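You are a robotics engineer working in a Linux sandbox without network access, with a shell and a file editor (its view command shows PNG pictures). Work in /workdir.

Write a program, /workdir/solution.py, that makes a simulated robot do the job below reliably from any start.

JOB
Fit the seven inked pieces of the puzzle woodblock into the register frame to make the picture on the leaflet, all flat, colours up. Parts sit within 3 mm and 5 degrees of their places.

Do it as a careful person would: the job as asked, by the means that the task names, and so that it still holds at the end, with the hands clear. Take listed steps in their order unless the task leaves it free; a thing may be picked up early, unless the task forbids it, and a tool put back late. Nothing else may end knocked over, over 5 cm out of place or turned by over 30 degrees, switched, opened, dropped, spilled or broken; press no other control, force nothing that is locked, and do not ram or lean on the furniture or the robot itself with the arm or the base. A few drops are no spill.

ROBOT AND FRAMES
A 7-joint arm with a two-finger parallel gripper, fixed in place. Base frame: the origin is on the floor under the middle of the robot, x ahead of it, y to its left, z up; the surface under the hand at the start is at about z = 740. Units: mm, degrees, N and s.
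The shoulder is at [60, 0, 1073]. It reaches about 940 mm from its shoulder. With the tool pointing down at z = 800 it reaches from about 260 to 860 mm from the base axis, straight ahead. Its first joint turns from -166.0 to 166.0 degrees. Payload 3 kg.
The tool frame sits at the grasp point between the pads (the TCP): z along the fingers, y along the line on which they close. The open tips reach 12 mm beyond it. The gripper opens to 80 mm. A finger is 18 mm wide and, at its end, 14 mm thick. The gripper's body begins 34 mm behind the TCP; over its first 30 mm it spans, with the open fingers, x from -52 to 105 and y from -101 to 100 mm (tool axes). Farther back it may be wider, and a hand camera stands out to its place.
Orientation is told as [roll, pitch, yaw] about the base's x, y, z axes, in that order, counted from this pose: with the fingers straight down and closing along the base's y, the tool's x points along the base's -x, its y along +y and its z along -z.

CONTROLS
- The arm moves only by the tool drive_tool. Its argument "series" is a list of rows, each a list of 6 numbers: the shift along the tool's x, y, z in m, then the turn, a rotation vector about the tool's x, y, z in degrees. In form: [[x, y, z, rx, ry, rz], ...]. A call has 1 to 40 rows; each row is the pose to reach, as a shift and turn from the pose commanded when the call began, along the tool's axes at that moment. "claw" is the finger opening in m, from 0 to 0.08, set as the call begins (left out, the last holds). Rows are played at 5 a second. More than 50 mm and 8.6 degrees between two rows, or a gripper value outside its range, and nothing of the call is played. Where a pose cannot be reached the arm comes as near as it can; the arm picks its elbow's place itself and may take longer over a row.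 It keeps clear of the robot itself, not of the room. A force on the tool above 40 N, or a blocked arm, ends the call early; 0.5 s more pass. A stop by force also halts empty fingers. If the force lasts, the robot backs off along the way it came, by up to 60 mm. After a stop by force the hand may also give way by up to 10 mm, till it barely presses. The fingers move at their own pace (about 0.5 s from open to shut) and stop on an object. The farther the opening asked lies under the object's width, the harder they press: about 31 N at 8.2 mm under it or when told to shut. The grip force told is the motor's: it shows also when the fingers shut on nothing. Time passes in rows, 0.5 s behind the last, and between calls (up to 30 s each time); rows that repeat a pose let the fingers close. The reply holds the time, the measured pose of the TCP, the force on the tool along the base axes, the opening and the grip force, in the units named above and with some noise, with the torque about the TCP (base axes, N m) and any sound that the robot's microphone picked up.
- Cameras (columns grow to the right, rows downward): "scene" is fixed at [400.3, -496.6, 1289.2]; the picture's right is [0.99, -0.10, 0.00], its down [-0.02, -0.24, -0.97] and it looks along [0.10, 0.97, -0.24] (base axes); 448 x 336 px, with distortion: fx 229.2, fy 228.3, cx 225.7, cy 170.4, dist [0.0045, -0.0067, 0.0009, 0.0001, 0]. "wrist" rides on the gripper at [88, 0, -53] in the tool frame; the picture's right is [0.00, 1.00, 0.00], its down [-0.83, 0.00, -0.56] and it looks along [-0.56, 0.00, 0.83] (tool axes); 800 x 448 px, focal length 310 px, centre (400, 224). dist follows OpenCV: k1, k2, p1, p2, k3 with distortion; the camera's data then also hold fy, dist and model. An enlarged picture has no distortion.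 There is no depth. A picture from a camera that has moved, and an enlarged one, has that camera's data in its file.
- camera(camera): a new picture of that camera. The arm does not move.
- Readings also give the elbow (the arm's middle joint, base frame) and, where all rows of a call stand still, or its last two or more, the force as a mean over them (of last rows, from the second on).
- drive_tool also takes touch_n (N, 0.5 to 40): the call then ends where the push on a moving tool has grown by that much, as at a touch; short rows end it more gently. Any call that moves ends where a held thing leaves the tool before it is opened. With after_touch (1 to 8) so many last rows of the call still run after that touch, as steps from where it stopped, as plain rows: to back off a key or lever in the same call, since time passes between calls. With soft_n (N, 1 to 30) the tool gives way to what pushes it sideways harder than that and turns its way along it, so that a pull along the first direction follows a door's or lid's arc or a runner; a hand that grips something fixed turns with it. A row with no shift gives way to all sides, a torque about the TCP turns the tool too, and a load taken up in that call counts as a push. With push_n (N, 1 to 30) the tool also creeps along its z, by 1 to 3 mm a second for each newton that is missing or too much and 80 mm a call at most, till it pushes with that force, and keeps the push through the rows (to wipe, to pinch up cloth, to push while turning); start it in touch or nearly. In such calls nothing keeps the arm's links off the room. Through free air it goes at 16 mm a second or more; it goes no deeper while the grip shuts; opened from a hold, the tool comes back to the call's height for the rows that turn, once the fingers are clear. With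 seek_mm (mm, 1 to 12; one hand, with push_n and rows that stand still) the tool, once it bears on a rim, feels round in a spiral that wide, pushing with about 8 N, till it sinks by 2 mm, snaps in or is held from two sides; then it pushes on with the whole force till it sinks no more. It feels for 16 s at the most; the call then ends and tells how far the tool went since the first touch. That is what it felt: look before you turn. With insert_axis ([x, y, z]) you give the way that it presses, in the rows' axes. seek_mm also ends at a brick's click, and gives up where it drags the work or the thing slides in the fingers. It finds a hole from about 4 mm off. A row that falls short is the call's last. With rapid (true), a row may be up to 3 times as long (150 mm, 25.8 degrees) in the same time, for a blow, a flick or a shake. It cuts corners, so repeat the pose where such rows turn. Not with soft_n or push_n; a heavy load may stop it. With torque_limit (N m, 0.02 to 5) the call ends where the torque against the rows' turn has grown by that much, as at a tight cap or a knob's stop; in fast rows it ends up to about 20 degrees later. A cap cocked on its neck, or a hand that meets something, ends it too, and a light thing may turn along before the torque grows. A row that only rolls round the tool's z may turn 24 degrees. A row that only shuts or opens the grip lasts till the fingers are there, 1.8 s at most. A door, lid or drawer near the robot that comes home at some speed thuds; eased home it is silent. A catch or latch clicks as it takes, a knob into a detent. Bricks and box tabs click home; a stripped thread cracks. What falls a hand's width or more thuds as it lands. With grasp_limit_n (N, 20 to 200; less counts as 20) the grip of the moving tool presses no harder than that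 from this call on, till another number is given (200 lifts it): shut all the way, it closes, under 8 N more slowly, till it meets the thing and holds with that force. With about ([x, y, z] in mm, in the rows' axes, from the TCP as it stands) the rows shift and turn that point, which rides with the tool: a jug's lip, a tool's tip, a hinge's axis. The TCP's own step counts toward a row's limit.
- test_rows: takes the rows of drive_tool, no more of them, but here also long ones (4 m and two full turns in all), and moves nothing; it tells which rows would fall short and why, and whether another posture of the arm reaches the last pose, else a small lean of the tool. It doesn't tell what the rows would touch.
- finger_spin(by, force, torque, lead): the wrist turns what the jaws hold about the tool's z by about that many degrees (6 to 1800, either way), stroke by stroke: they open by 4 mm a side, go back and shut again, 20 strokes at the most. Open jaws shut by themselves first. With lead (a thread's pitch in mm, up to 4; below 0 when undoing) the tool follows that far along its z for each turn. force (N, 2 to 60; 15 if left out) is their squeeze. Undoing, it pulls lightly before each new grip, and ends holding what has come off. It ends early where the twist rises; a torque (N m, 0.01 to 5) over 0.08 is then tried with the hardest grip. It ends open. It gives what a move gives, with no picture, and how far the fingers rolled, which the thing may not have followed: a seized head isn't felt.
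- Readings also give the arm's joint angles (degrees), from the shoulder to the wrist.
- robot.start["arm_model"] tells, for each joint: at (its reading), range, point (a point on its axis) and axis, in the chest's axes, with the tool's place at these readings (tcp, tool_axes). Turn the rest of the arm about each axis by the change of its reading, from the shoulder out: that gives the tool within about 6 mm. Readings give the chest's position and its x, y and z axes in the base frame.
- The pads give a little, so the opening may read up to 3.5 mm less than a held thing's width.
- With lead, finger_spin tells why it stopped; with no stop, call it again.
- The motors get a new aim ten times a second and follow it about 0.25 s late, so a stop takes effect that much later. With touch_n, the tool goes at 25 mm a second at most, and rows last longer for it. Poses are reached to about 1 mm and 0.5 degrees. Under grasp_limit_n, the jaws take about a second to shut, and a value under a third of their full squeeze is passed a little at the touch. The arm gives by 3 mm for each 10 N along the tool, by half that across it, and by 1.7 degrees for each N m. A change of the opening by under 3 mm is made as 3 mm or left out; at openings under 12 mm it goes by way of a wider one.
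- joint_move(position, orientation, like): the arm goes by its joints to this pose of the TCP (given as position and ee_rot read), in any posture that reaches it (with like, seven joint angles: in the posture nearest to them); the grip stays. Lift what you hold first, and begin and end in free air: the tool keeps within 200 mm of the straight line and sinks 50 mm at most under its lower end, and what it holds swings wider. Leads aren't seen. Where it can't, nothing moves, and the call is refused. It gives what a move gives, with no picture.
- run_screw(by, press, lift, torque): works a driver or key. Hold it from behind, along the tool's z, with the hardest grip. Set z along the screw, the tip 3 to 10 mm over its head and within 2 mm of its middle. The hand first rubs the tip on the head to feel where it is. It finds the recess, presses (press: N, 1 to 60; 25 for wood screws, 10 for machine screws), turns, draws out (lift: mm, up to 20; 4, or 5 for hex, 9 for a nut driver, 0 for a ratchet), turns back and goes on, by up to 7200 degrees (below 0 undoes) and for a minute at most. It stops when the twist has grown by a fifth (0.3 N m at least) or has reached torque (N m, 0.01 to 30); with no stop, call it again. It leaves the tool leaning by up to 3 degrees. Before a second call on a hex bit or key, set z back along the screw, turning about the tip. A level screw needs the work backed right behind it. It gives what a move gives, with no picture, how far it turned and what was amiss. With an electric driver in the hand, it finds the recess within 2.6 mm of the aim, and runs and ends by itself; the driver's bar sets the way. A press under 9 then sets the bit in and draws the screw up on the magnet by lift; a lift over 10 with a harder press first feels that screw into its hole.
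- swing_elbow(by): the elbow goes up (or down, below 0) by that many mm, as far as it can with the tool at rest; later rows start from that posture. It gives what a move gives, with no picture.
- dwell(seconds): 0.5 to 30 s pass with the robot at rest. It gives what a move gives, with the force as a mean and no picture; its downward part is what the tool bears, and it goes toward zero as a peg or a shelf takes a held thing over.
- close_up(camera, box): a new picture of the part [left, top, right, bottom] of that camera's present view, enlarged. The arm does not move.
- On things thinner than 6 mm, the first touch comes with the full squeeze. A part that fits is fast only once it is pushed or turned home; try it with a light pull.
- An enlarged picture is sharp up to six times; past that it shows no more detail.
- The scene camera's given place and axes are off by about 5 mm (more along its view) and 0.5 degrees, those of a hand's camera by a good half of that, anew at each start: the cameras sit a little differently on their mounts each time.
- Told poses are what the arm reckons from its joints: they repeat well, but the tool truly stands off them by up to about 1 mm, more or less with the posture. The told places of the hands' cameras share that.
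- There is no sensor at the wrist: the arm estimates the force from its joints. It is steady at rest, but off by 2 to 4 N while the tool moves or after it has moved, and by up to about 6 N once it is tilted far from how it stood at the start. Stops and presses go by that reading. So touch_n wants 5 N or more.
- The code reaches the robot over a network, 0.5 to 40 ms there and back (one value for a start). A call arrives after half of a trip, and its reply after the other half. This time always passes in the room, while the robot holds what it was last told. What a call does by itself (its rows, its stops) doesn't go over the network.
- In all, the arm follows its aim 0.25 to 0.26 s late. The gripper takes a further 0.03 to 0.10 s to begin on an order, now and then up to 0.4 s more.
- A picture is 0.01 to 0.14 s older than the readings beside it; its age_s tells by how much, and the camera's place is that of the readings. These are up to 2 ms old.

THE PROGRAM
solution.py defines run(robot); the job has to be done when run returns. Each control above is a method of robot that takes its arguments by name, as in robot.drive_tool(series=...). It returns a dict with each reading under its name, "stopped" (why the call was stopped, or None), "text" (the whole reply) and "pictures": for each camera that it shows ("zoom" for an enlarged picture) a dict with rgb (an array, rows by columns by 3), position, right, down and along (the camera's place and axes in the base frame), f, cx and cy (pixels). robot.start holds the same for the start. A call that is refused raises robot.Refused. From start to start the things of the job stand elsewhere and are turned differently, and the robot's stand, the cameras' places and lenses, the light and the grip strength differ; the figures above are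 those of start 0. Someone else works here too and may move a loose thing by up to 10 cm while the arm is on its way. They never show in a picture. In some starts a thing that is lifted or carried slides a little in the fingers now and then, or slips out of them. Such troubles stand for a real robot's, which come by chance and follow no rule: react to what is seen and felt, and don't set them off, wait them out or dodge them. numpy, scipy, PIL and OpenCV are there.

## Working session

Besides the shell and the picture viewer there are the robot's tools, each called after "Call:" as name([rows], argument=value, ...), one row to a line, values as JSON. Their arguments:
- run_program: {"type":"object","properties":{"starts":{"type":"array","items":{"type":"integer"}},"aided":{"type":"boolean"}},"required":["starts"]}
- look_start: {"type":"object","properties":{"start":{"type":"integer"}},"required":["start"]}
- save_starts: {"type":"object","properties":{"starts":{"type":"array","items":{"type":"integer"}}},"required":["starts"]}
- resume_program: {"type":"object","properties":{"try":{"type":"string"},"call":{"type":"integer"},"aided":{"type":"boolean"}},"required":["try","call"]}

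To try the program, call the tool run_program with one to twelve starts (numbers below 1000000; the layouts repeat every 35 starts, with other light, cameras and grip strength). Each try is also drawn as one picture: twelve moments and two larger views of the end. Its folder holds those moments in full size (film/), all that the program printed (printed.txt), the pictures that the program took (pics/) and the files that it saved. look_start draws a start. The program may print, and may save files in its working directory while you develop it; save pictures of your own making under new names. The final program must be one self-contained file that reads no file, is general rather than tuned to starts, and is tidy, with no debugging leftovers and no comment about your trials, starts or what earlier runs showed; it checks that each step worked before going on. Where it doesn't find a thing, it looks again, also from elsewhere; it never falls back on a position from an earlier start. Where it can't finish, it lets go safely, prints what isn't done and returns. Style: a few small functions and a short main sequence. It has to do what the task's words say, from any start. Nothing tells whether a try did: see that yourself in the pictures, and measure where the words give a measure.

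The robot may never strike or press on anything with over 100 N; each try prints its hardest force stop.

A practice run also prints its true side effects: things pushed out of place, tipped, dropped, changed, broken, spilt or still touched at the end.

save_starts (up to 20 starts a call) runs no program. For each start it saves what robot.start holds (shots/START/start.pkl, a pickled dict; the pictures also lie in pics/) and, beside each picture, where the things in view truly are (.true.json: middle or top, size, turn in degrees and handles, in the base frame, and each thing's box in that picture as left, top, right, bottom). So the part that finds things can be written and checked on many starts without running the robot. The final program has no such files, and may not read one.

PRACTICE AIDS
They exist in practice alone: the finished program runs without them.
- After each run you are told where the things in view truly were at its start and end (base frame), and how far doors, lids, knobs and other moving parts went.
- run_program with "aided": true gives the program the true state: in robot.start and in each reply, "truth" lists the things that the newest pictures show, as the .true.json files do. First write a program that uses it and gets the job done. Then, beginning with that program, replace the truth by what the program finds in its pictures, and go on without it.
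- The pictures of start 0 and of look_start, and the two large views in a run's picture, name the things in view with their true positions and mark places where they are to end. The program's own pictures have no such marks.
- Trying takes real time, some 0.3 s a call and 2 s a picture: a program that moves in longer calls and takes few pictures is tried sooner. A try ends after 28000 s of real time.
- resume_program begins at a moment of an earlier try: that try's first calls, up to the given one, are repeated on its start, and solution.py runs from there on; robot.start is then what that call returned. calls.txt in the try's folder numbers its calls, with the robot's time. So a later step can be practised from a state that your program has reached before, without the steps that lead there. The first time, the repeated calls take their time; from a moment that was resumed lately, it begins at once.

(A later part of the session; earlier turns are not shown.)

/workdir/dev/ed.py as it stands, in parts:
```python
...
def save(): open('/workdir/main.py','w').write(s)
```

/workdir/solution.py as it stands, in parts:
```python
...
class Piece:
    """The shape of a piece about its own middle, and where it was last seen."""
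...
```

Call:
run_program(starts=[124,126,128,130,131,132,134,135,137,138,171,177])

```text
start 124: the program ran to its end; ended at 711 s after 468 calls; force stops 0; side effects: none; picture: runs/041_start124/film.png
truly, at the start (base frame, mm): sea piece middle [568.0, 79.0, 752.0], turned 80.0 degrees; hull piece middle [657.0, 492.0, 752.0], turned 128.0 degrees; sail piece middle [725.0, 343.0, 752.0], turned 85.0 degrees; headland piece middle [384.0, 626.0, 752.0], turned 148.0 degrees; sun piece middle [843.0, 209.0, 752.0], turned 95.0 degrees; sky piece middle [310.0, 402.0, 752.0], turned 61.0 degrees; cloud piece middle [146.0, 575.0, 752.0], turned -57.0 degrees
truly, at the end (base frame, mm): sea piece middle [498.0, 410.0, 761.0], turned -42.0 degrees; hull piece middle [490.0, 441.0, 761.0], turned -42.0 degrees; sail piece middle [521.0, 476.0, 761.0], turned -42.0 degrees; headland piece middle [556.0, 407.0, 761.0], turned -41.0 degrees; sun piece middle [573.0, 428.0, 761.0], turned -42.0 degrees; sky piece middle [570.0, 436.0, 761.0], turned -41.0 degrees; cloud piece middle [498.0, 488.0, 761.0], turned -42.0 degrees
The sea slipped out of the fingers.
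The headland slipped out of the fingers.
The sail slipped out of the fingers.
The sky slipped out of the fingers.
All seven pieces are in place.

start 126: the program ran to its end; ended at 554 s after 364 calls; force stops 0; side effects: none; picture: runs/041_start126/film.png
truly, at the start (base frame, mm): sea piece middle [692.0, -264.0, 752.0], turned -128.0 degrees; hull piece middle [612.0, 122.0, 752.0], turned -160.0 degrees; sail piece middle [536.0, -366.0, 752.0], turned -171.0 degrees; headland piece middle [393.0, 37.0, 752.0], turned 136.0 degrees; sun piece middle [580.0, -474.0, 752.0], turned -49.0 degrees; sky piece middle [731.0, 70.0, 752.0], turned -79.0 degrees; cloud piece middle [861.0, 156.0, 752.0], turned 11.0 degrees
truly, at the end (base frame, mm): sea piece middle [542.0, -100.0, 761.0], turned -96.0 degrees; hull piece middle [563.0, -76.0, 761.0], turned -97.0 degrees; sail piece middle [610.0, -81.0, 761.0], turned -97.0 degrees; headland piece middle [572.0, -149.0, 761.0], turned -96.0 degrees; sun piece middle [600.0, -151.0, 761.0], turned -97.0 degrees; sky piece middle [604.0, -144.0, 761.0], turned -97.0 degrees; cloud piece middle [606.0, -55.0, 761.0], turned -96.0 degrees
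The sail slipped out of the fingers.
The sail slipped out of the fingers.
All seven pieces are in place.

start 128: the program ran to its end; ended at 499 s after 307 calls; force stops 0; side effects: none; picture: runs/041_start128/film.png
truly, at the start (base frame, mm): sea piece middle [747.0, 232.0, 752.0], turned 164.0 degrees; hull piece middle [414.0, 379.0, 752.0], turned 94.0 degrees; sail piece middle [790.0, 383.0, 752.0], turned -55.0 degrees; headland piece middle [497.0, 636.0, 752.0], turned -173.0 degrees; sun piece middle [470.0, 280.0, 752.0], turned 8.0 degrees; cloud piece middle [358.0, 534.0, 752.0], turned -21.0 degrees
truly, at the end (base frame, mm): sea piece middle [541.0, 404.0, 761.0], turned -48.0 degrees; hull piece middle [536.0, 435.0, 761.0], turned -49.0 degrees; sail piece middle [572.0, 468.0, 761.0], turned -49.0 degrees; headland piece middle [598.0, 393.0, 761.0], turned -49.0 degrees; sun piece middle [616.0, 412.0, 761.0], turned -50.0 degrees; sky piece middle [615.0, 420.0, 761.0], turned -49.0 degrees; cloud piece middle [550.0, 480.0, 761.0], turned -48.0 degrees
All seven pieces are in place.

start 130: the program ran to its end; ended at 829 s after 518 calls; force stops 0; side effects: none; picture: runs/041_start130/film.png
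truly, at the start (base frame, mm): sea piece middle [443.0, -402.0, 752.0], turned -162.0 degrees; hull piece middle [435.0, -211.0, 752.0], turned 40.0 degrees; sail piece middle [624.0, -302.0, 752.0], turned -91.0 degrees; headland piece middle [588.0, 134.0, 752.0], turned 78.0 degrees; sun piece middle [591.0, -490.0, 752.0], turned 3.0 degrees; sky piece middle [354.0, -1.0, 752.0], turned -63.0 degrees; cloud piece middle [730.0, 270.0, 752.0], turned 42.0 degrees
truly, at the end (base frame, mm): sea piece middle [569.0, -78.0, 761.0], turned -88.0 degrees; hull piece middle [586.0, -51.0, 761.0], turned -88.0 degrees; sail piece middle [634.0, -50.0, 761.0], turned -88.0 degrees; headland piece middle [607.0, -122.0, 761.0], turned -88.0 degrees; sun piece middle [633.0, -120.0, 761.0], turned -86.0 degrees; sky piece middle [636.0, -113.0, 761.0], turned -88.0 degrees; cloud piece middle [626.0, -24.0, 761.0], turned -89.0 degrees
The hull slipped out of the fingers.
The hull slipped out of the fingers.
The sea didn't go in this time.
All seven pieces are in place.

start 131: the program ran to its end; ended at 495 s after 313 calls; force stops 0; side effects: none; picture: runs/041_start131/film.png
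truly, at the start (base frame, mm): sea piece middle [409.0, 299.0, 752.0], turned 170.0 degrees; sail piece middle [593.0, 259.0, 752.0], turned 64.0 degrees
truly, at the end (base frame, mm): sea piece middle [436.0, 435.0, 761.0], turned -41.0 degrees; hull piece middle [428.0, 466.0, 761.0], turned -42.0 degrees; sail piece middle [459.0, 502.0, 761.0], turned -42.0 degrees; headland piece middle [493.0, 432.0, 761.0], turned -41.0 degrees; sun piece middle [510.0, 453.0, 761.0], turned -41.0 degrees; sky piece middle [507.0, 460.0, 761.0], turned -41.0 degrees; cloud piece middle [435.0, 512.0, 761.0], turned -42.0 degrees
The headland slipped out of the fingers.
All seven pieces are in place.

start 132: the program ran to its end; ended at 506 s after 319 calls; force stops 0; side effects: none; picture: runs/041_start132/film.png
truly, at the start (base frame, mm): sea piece middle [543.0, -366.0, 752.0], turned 93.0 degrees; hull piece middle [501.0, -59.0, 752.0], turned 95.0 degrees; sail piece middle [660.0, -318.0, 752.0], turned -54.0 degrees; headland piece middle [445.0, 85.0, 752.0], turned -101.0 degrees; sun piece middle [761.0, -426.0, 752.0], turned -59.0 degrees; sky piece middle [665.0, 112.0, 752.0], turned -106.0 degrees; cloud piece middle [604.0, 283.0, 752.0], turned -39.0 degrees
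truly, at the end (base frame, mm): sea piece middle [575.0, -115.0, 761.0], turned -92.0 degrees; hull piece middle [594.0, -89.0, 761.0], turned -93.0 degrees; sail piece middle [642.0, -90.0, 761.0], turned -92.0 degrees; headland piece middle [609.0, -160.0, 761.0], turned -92.0 degrees; sun piece middle [635.0, -161.0, 761.0], turned -91.0 degrees; sky piece middle [640.0, -154.0, 761.0], turned -92.0 degrees; cloud piece middle [636.0, -65.0, 761.0], turned -93.0 degrees
All seven pieces are in place.

start 134: the program ran to its end; ended at 490 s after 306 calls; force stops 0; side effects: none; picture: runs/041_start134/film.png
truly, at the start (base frame, mm): sea piece middle [445.0, -22.0, 752.0], turned 139.0 degrees; hull piece middle [520.0, 314.0, 752.0], turned -97.0 degrees; sail piece middle [764.0, -178.0, 752.0], turned -150.0 degrees; headland piece middle [608.0, 374.0, 752.0], turned 169.0 degrees; sun piece middle [444.0, -149.0, 752.0], turned 98.0 degrees; sky piece middle [675.0, 559.0, 752.0], turned 148.0 degrees; cloud piece middle [749.0, 345.0, 752.0], turned 167.0 degrees
truly, at the end (base frame, mm): sea piece middle [574.0, 88.0, 761.0], turned -88.0 degrees; hull piece middle [591.0, 117.0, 761.0], turned -88.0 degrees; sail piece middle [639.0, 119.0, 761.0], turned -88.0 degrees; headland piece middle [612.0, 46.0, 761.0], turned -88.0 degrees; sun piece middle [638.0, 49.0, 761.0], turned -88.0 degrees; sky piece middle [642.0, 55.0, 761.0], turned -88.0 degrees; cloud piece middle [629.0, 143.0, 761.0], turned -88.0 degrees
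All seven pieces are in place.

start 135: the program ran to its end; ended at 641 s after 419 calls; force stops 0; side effects: none; picture: runs/041_start135/film.png
truly, at the start (base frame, mm): sea piece middle [384.0, 49.0, 752.0], turned -104.0 degrees; hull piece middle [624.0, 321.0, 752.0], turned 89.0 degrees; sail piece middle [674.0, -204.0, 752.0], turned 0.0 degrees; headland piece middle [506.0, 423.0, 752.0], turned 131.0 degrees; sun piece middle [651.0, -110.0, 752.0], turned -27.0 degrees; sky piece middle [747.0, 184.0, 752.0], turned 98.0 degrees; cloud piece middle [748.0, 460.0, 752.0], turned 53.0 degrees
truly, at the end (base frame, mm): sea piece middle [557.0, 83.0, 761.0], turned -90.0 degrees; hull piece middle [575.0, 110.0, 761.0], turned -90.0 degrees; sail piece middle [623.0, 111.0, 761.0], turned -89.0 degrees; headland piece middle [593.0, 39.0, 761.0], turned -89.0 degrees; sun piece middle [620.0, 41.0, 761.0], turned -91.0 degrees; sky piece middle [624.0, 48.0, 761.0], turned -90.0 degrees; cloud piece middle [616.0, 135.0, 761.0], turned -90.0 degrees
The hull slipped out of the fingers.
The sail slipped out of the fingers.
The cloud slipped out of the fingers.
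All seven pieces are in place.

start 137: the program ran to its end; ended at 639 s after 384 calls; force stops 0; side effects: none; picture: runs/041_start137/film.png
truly, at the start (base frame, mm): sea piece middle [584.0, 247.0, 752.0], turned -146.0 degrees; hull piece middle [440.0, 287.0, 752.0], turned 113.0 degrees; sail piece middle [671.0, 158.0, 752.0], turned 15.0 degrees; headland piece middle [424.0, 659.0, 752.0], turned 33.0 degrees; sun piece middle [780.0, 193.0, 752.0], turned 143.0 degrees; sky piece middle [603.0, 587.0, 752.0], turned 124.0 degrees; cloud piece middle [191.0, 488.0, 752.0], turned -17.0 degrees
truly, at the end (base frame, mm): sea piece middle [520.0, 415.0, 761.0], turned -45.0 degrees; hull piece middle [513.0, 447.0, 761.0], turned -45.0 degrees; sail piece middle [546.0, 482.0, 761.0], turned -45.0 degrees; headland piece middle [576.0, 410.0, 761.0], turned -45.0 degrees; sun piece middle [594.0, 428.0, 761.0], turned -43.0 degrees; sky piece middle [592.0, 437.0, 761.0], turned -45.0 degrees; cloud piece middle [524.0, 494.0, 761.0], turned -45.0 degrees
The hull slipped out of the fingers.
The sun slipped out of the fingers.
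The sun slipped out of the fingers.
All seven pieces are in place.

start 138: the program ran to its end; ended at 447 s after 282 calls; force stops 0; side effects: none; picture: runs/041_start138/film.png
truly, at the start (base frame, mm): sea piece middle [692.0, -160.0, 752.0], turned -1.0 degrees; hull piece middle [449.0, 41.0, 752.0], turned -126.0 degrees; sail piece middle [398.0, -162.0, 752.0], turned -150.0 degrees; headland piece middle [446.0, 240.0, 752.0], turned 136.0 degrees; sun piece middle [679.0, -238.0, 752.0], turned 153.0 degrees; sky piece middle [698.0, 209.0, 752.0], turned 72.0 degrees; cloud piece middle [747.0, 353.0, 752.0], turned -54.0 degrees
truly, at the end (base frame, mm): sea piece middle [572.0, -12.0, 761.0], turned -87.0 degrees; hull piece middle [589.0, 15.0, 761.0], turned -88.0 degrees; sail piece middle [637.0, 19.0, 761.0], turned -87.0 degrees; headland piece middle [610.0, -56.0, 761.0], turned -88.0 degrees; sun piece middle [637.0, -53.0, 761.0], turned -87.0 degrees; sky piece middle [640.0, -45.0, 761.0], turned -87.0 degrees; cloud piece middle [629.0, 43.0, 761.0], turned -87.0 degrees
All seven pieces are in place.

start 171: the program ran to its end; ended at 497 s after 315 calls; force stops 0; side effects: none; picture: runs/041_start171/film.png
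truly, at the start (base frame, mm): sea piece middle [517.0, 538.0, 752.0], turned -66.0 degrees; hull piece middle [828.0, 243.0, 752.0], turned 115.0 degrees; sail piece middle [655.0, 396.0, 752.0], turned -64.0 degrees; headland piece middle [790.0, -177.0, 752.0], turned -51.0 degrees; sun piece middle [570.0, 181.0, 752.0], turned 144.0 degrees; sky piece middle [611.0, -143.0, 752.0], turned -78.0 degrees; cloud piece middle [730.0, -309.0, 752.0], turned -56.0 degrees; leaflet middle [389.0, 141.0, 873.0], turned 93.0 degrees; relief ink tin middle [347.0, -339.0, 775.0], turned 96.0 degrees
truly, at the end (base frame, mm): sea piece middle [729.0, 157.0, 761.0], turned 89.0 degrees; hull piece middle [711.0, 131.0, 761.0], turned 88.0 degrees; sail piece middle [663.0, 131.0, 761.0], turned 89.0 degrees; headland piece middle [694.0, 203.0, 761.0], turned 90.0 degrees; sun piece middle [668.0, 201.0, 761.0], turned 89.0 degrees; sky piece middle [663.0, 194.0, 761.0], turned 89.0 degrees; cloud piece middle [670.0, 107.0, 761.0], turned 89.0 degrees; leaflet middle [389.0, 141.0, 873.0], turned 93.0 degrees
All seven pieces are in place.

start 177: the program ran to its end; ended at 640 s after 391 calls; force stops 0; side effects: none; picture: runs/041_start177/film.png
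truly, at the start (base frame, mm): sea piece middle [720.0, -43.0, 752.0], turned -6.0 degrees; hull piece middle [422.0, 218.0, 752.0], turned -17.0 degrees; sail piece middle [387.0, 103.0, 752.0], turned -26.0 degrees; headland piece middle [478.0, 553.0, 752.0], turned -121.0 degrees; sun piece middle [828.0, -151.0, 752.0], turned 44.0 degrees; sky piece middle [611.0, 414.0, 752.0], turned 35.0 degrees; cloud piece middle [677.0, 644.0, 752.0], turned 85.0 degrees
truly, at the end (base frame, mm): sea piece middle [554.0, 213.0, 761.0], turned -85.0 degrees; hull piece middle [569.0, 241.0, 761.0], turned -85.0 degrees; sail piece middle [617.0, 246.0, 761.0], turned -85.0 degrees; headland piece middle [593.0, 172.0, 761.0], turned -85.0 degrees; sun piece middle [620.0, 175.0, 761.0], turned -85.0 degrees; sky piece middle [623.0, 182.0, 761.0], turned -85.0 degrees; cloud piece middle [606.0, 270.0, 761.0], turned -85.0 degrees
The sun slipped out of the fingers.
All seven pieces are in place.
```

```bash
cd /workdir && python3 - <<'E'
import numpy as np
from solution import Piece
names="sea hull sail headland sun sky cloud".split()
N=np.array([(lambda p:(p.outline.min(0)+p.outline.max(0))/2+p.home)(Piece(n)) for n in names])
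T={124:"498 410 -42 490 441 -42 521 476 -42 556 407 -41 573 428 -42 570 436 -41 498 488 -42",
126:"542 -100 -96 563 -76 -97 610 -81 -97 572 -149 -96 600 -151 -97 604 -144 -97 606 -55 -96",
128:"541 404 -48 536 435 -49 572 468 -49 598 393 -49 616 412 -50 615 420 -49 550 480 -48",
130:"569 -78 -88 586 -51 -88 634 -50 -88 607 -122 -88 633 -120 -86 636 -113 -88 626 -24 -89",
131:"436 435 -41 428 466 -42 459 502 -42 493 432 -41 510 453 -41 507 460 -41 435 512 -42",
132:"575 -115 -92 594 -89 -93 642 -90 -92 609 -160 -92 635 -161 -91 640 -154 -92 636 -65 -93",
134:"574 88 -88 591 117 -88 639 119 -88 612 46 -88 638 49 -88 642 55 -88 629 143 -88",
135:"557 83 -90 575 110 -90 623 111 -89 593 39 -89 620 41 -91 624 48 -90 616 135 -90",
137:"520 415 -45 513 447 -45 546 482 -45 576 410 -45 594 428 -43 592 437 -45 524 494 -45",
138:"572 -12 -87 589 15 -88 637 19 -87 610 -56 -88 637 -53 -87 640 -45 -87 629 43 -87",
171:"729 157 89 711 131 88 663 131 89 694 203 90 668 201 89 663 194 89 670 107 89",
177:"554 213 -85 569 241 -85 617 246 -85 593 172 -85 620 175 -85 623 182 -85 606 270 -85"}
for s,t in T.items():
    a=np.array(t.split(),float).reshape(7,3); p=a[:,0]+1j*a[:,1]; n=N[:,0]+1j*N[:,1]
    p-=p.mean(); n=n-n.mean(); r=np.angle((p*n.conj()).sum())
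    print(s,'worst mm %.1f'%abs(p-n*np.exp(1j*r)).max(),'worst deg %.1f'%abs(a[:,2]-np.degrees(r)).max())
E
ls runs/041_start130/film; cmp solution.py runs/041_start177/solution.py && echo final-is-tested; python3 - <<'E'
import glob,os,numpy as np
from PIL import Image
ims=[]
for d in sorted(glob.glob('/workdir/runs/041_start*')):
    z=sorted(glob.glob(d+'/pics/*_zoom.png'),key=lambda p:int(os.path.basename(p).split('_')[0]))[-2]
    ims.append(np.array(Image.open(z).convert('RGB').resize((400,224))))
Image.fromarray(np.vstack([np.hstack(ims[i:i+4]) for i in (0,4,8)])).save('/workdir/dev/v.png')
E
```

```text
124 worst mm 1.6 worst deg 0.8
126 worst mm 1.3 worst deg 0.5
128 worst mm 1.0 worst deg 1.6
130 worst mm 1.3 worst deg 2.3
131 worst mm 0.7 worst deg 0.7
132 worst mm 0.9 worst deg 1.5
134 worst mm 0.8 worst deg 0.8
135 worst mm 1.1 worst deg 1.3
137 worst mm 0.8 worst deg 1.9
138 worst mm 0.9 worst deg 0.6
171 worst mm 1.0 worst deg 1.1
177 worst mm 0.8 worst deg 0.3
00_0s.png
01_29s.png
02_74s.png
03_100s.png
04_153s.png
05_198s.png
06_276s.png
07_345s.png
08_477s.png
09_590s.png
10_771s.png
11_829s.png
final-is-tested
```

View /workdir/dev/v.png

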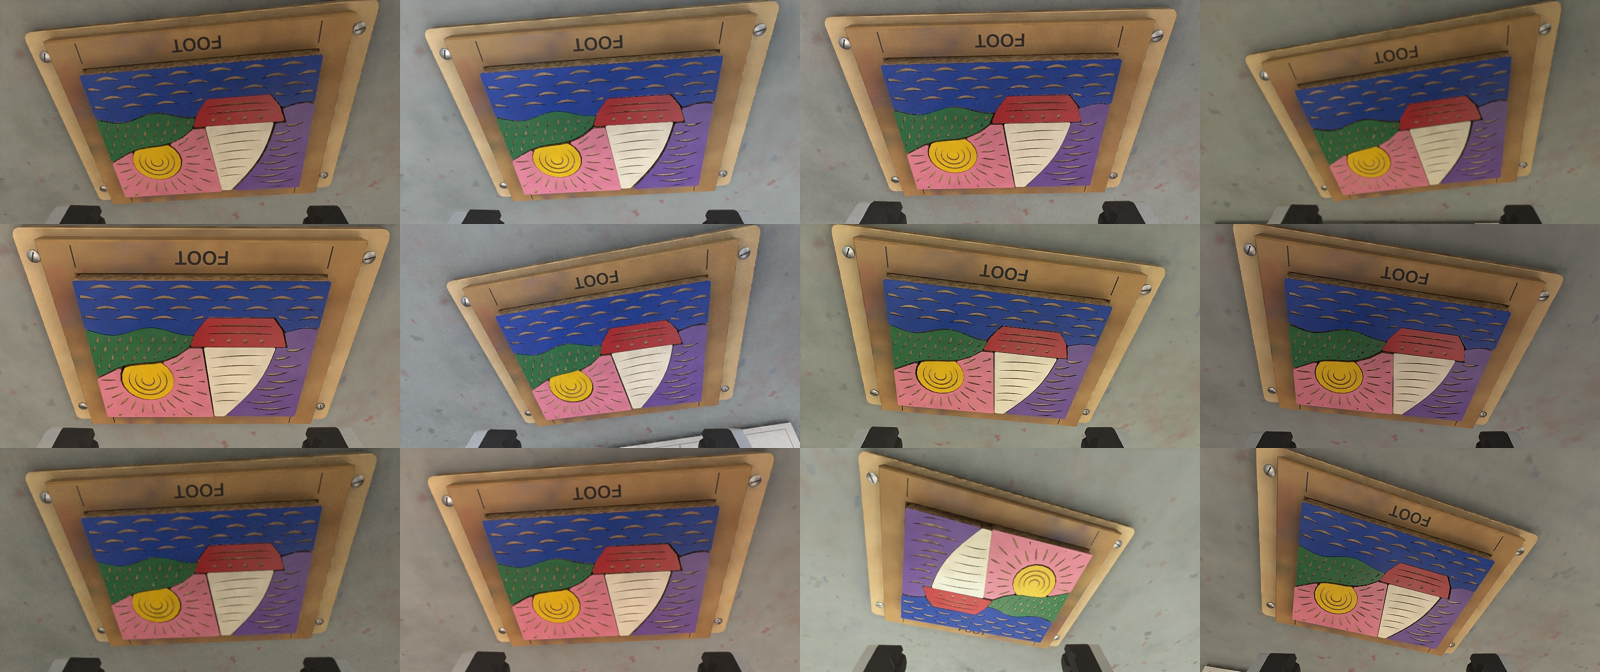

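View /workdir/runs/041_start130/film.png

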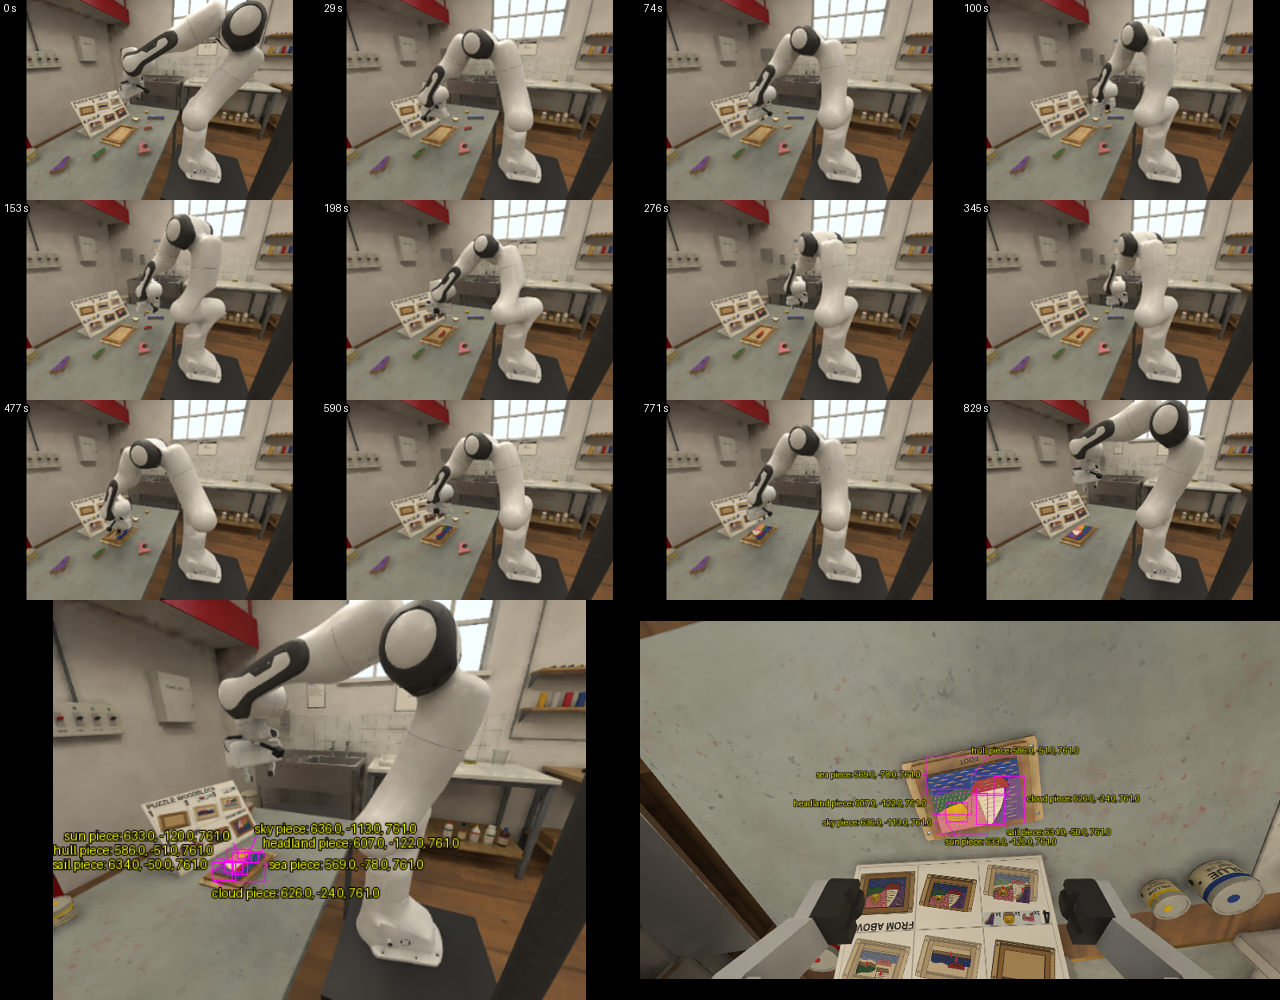

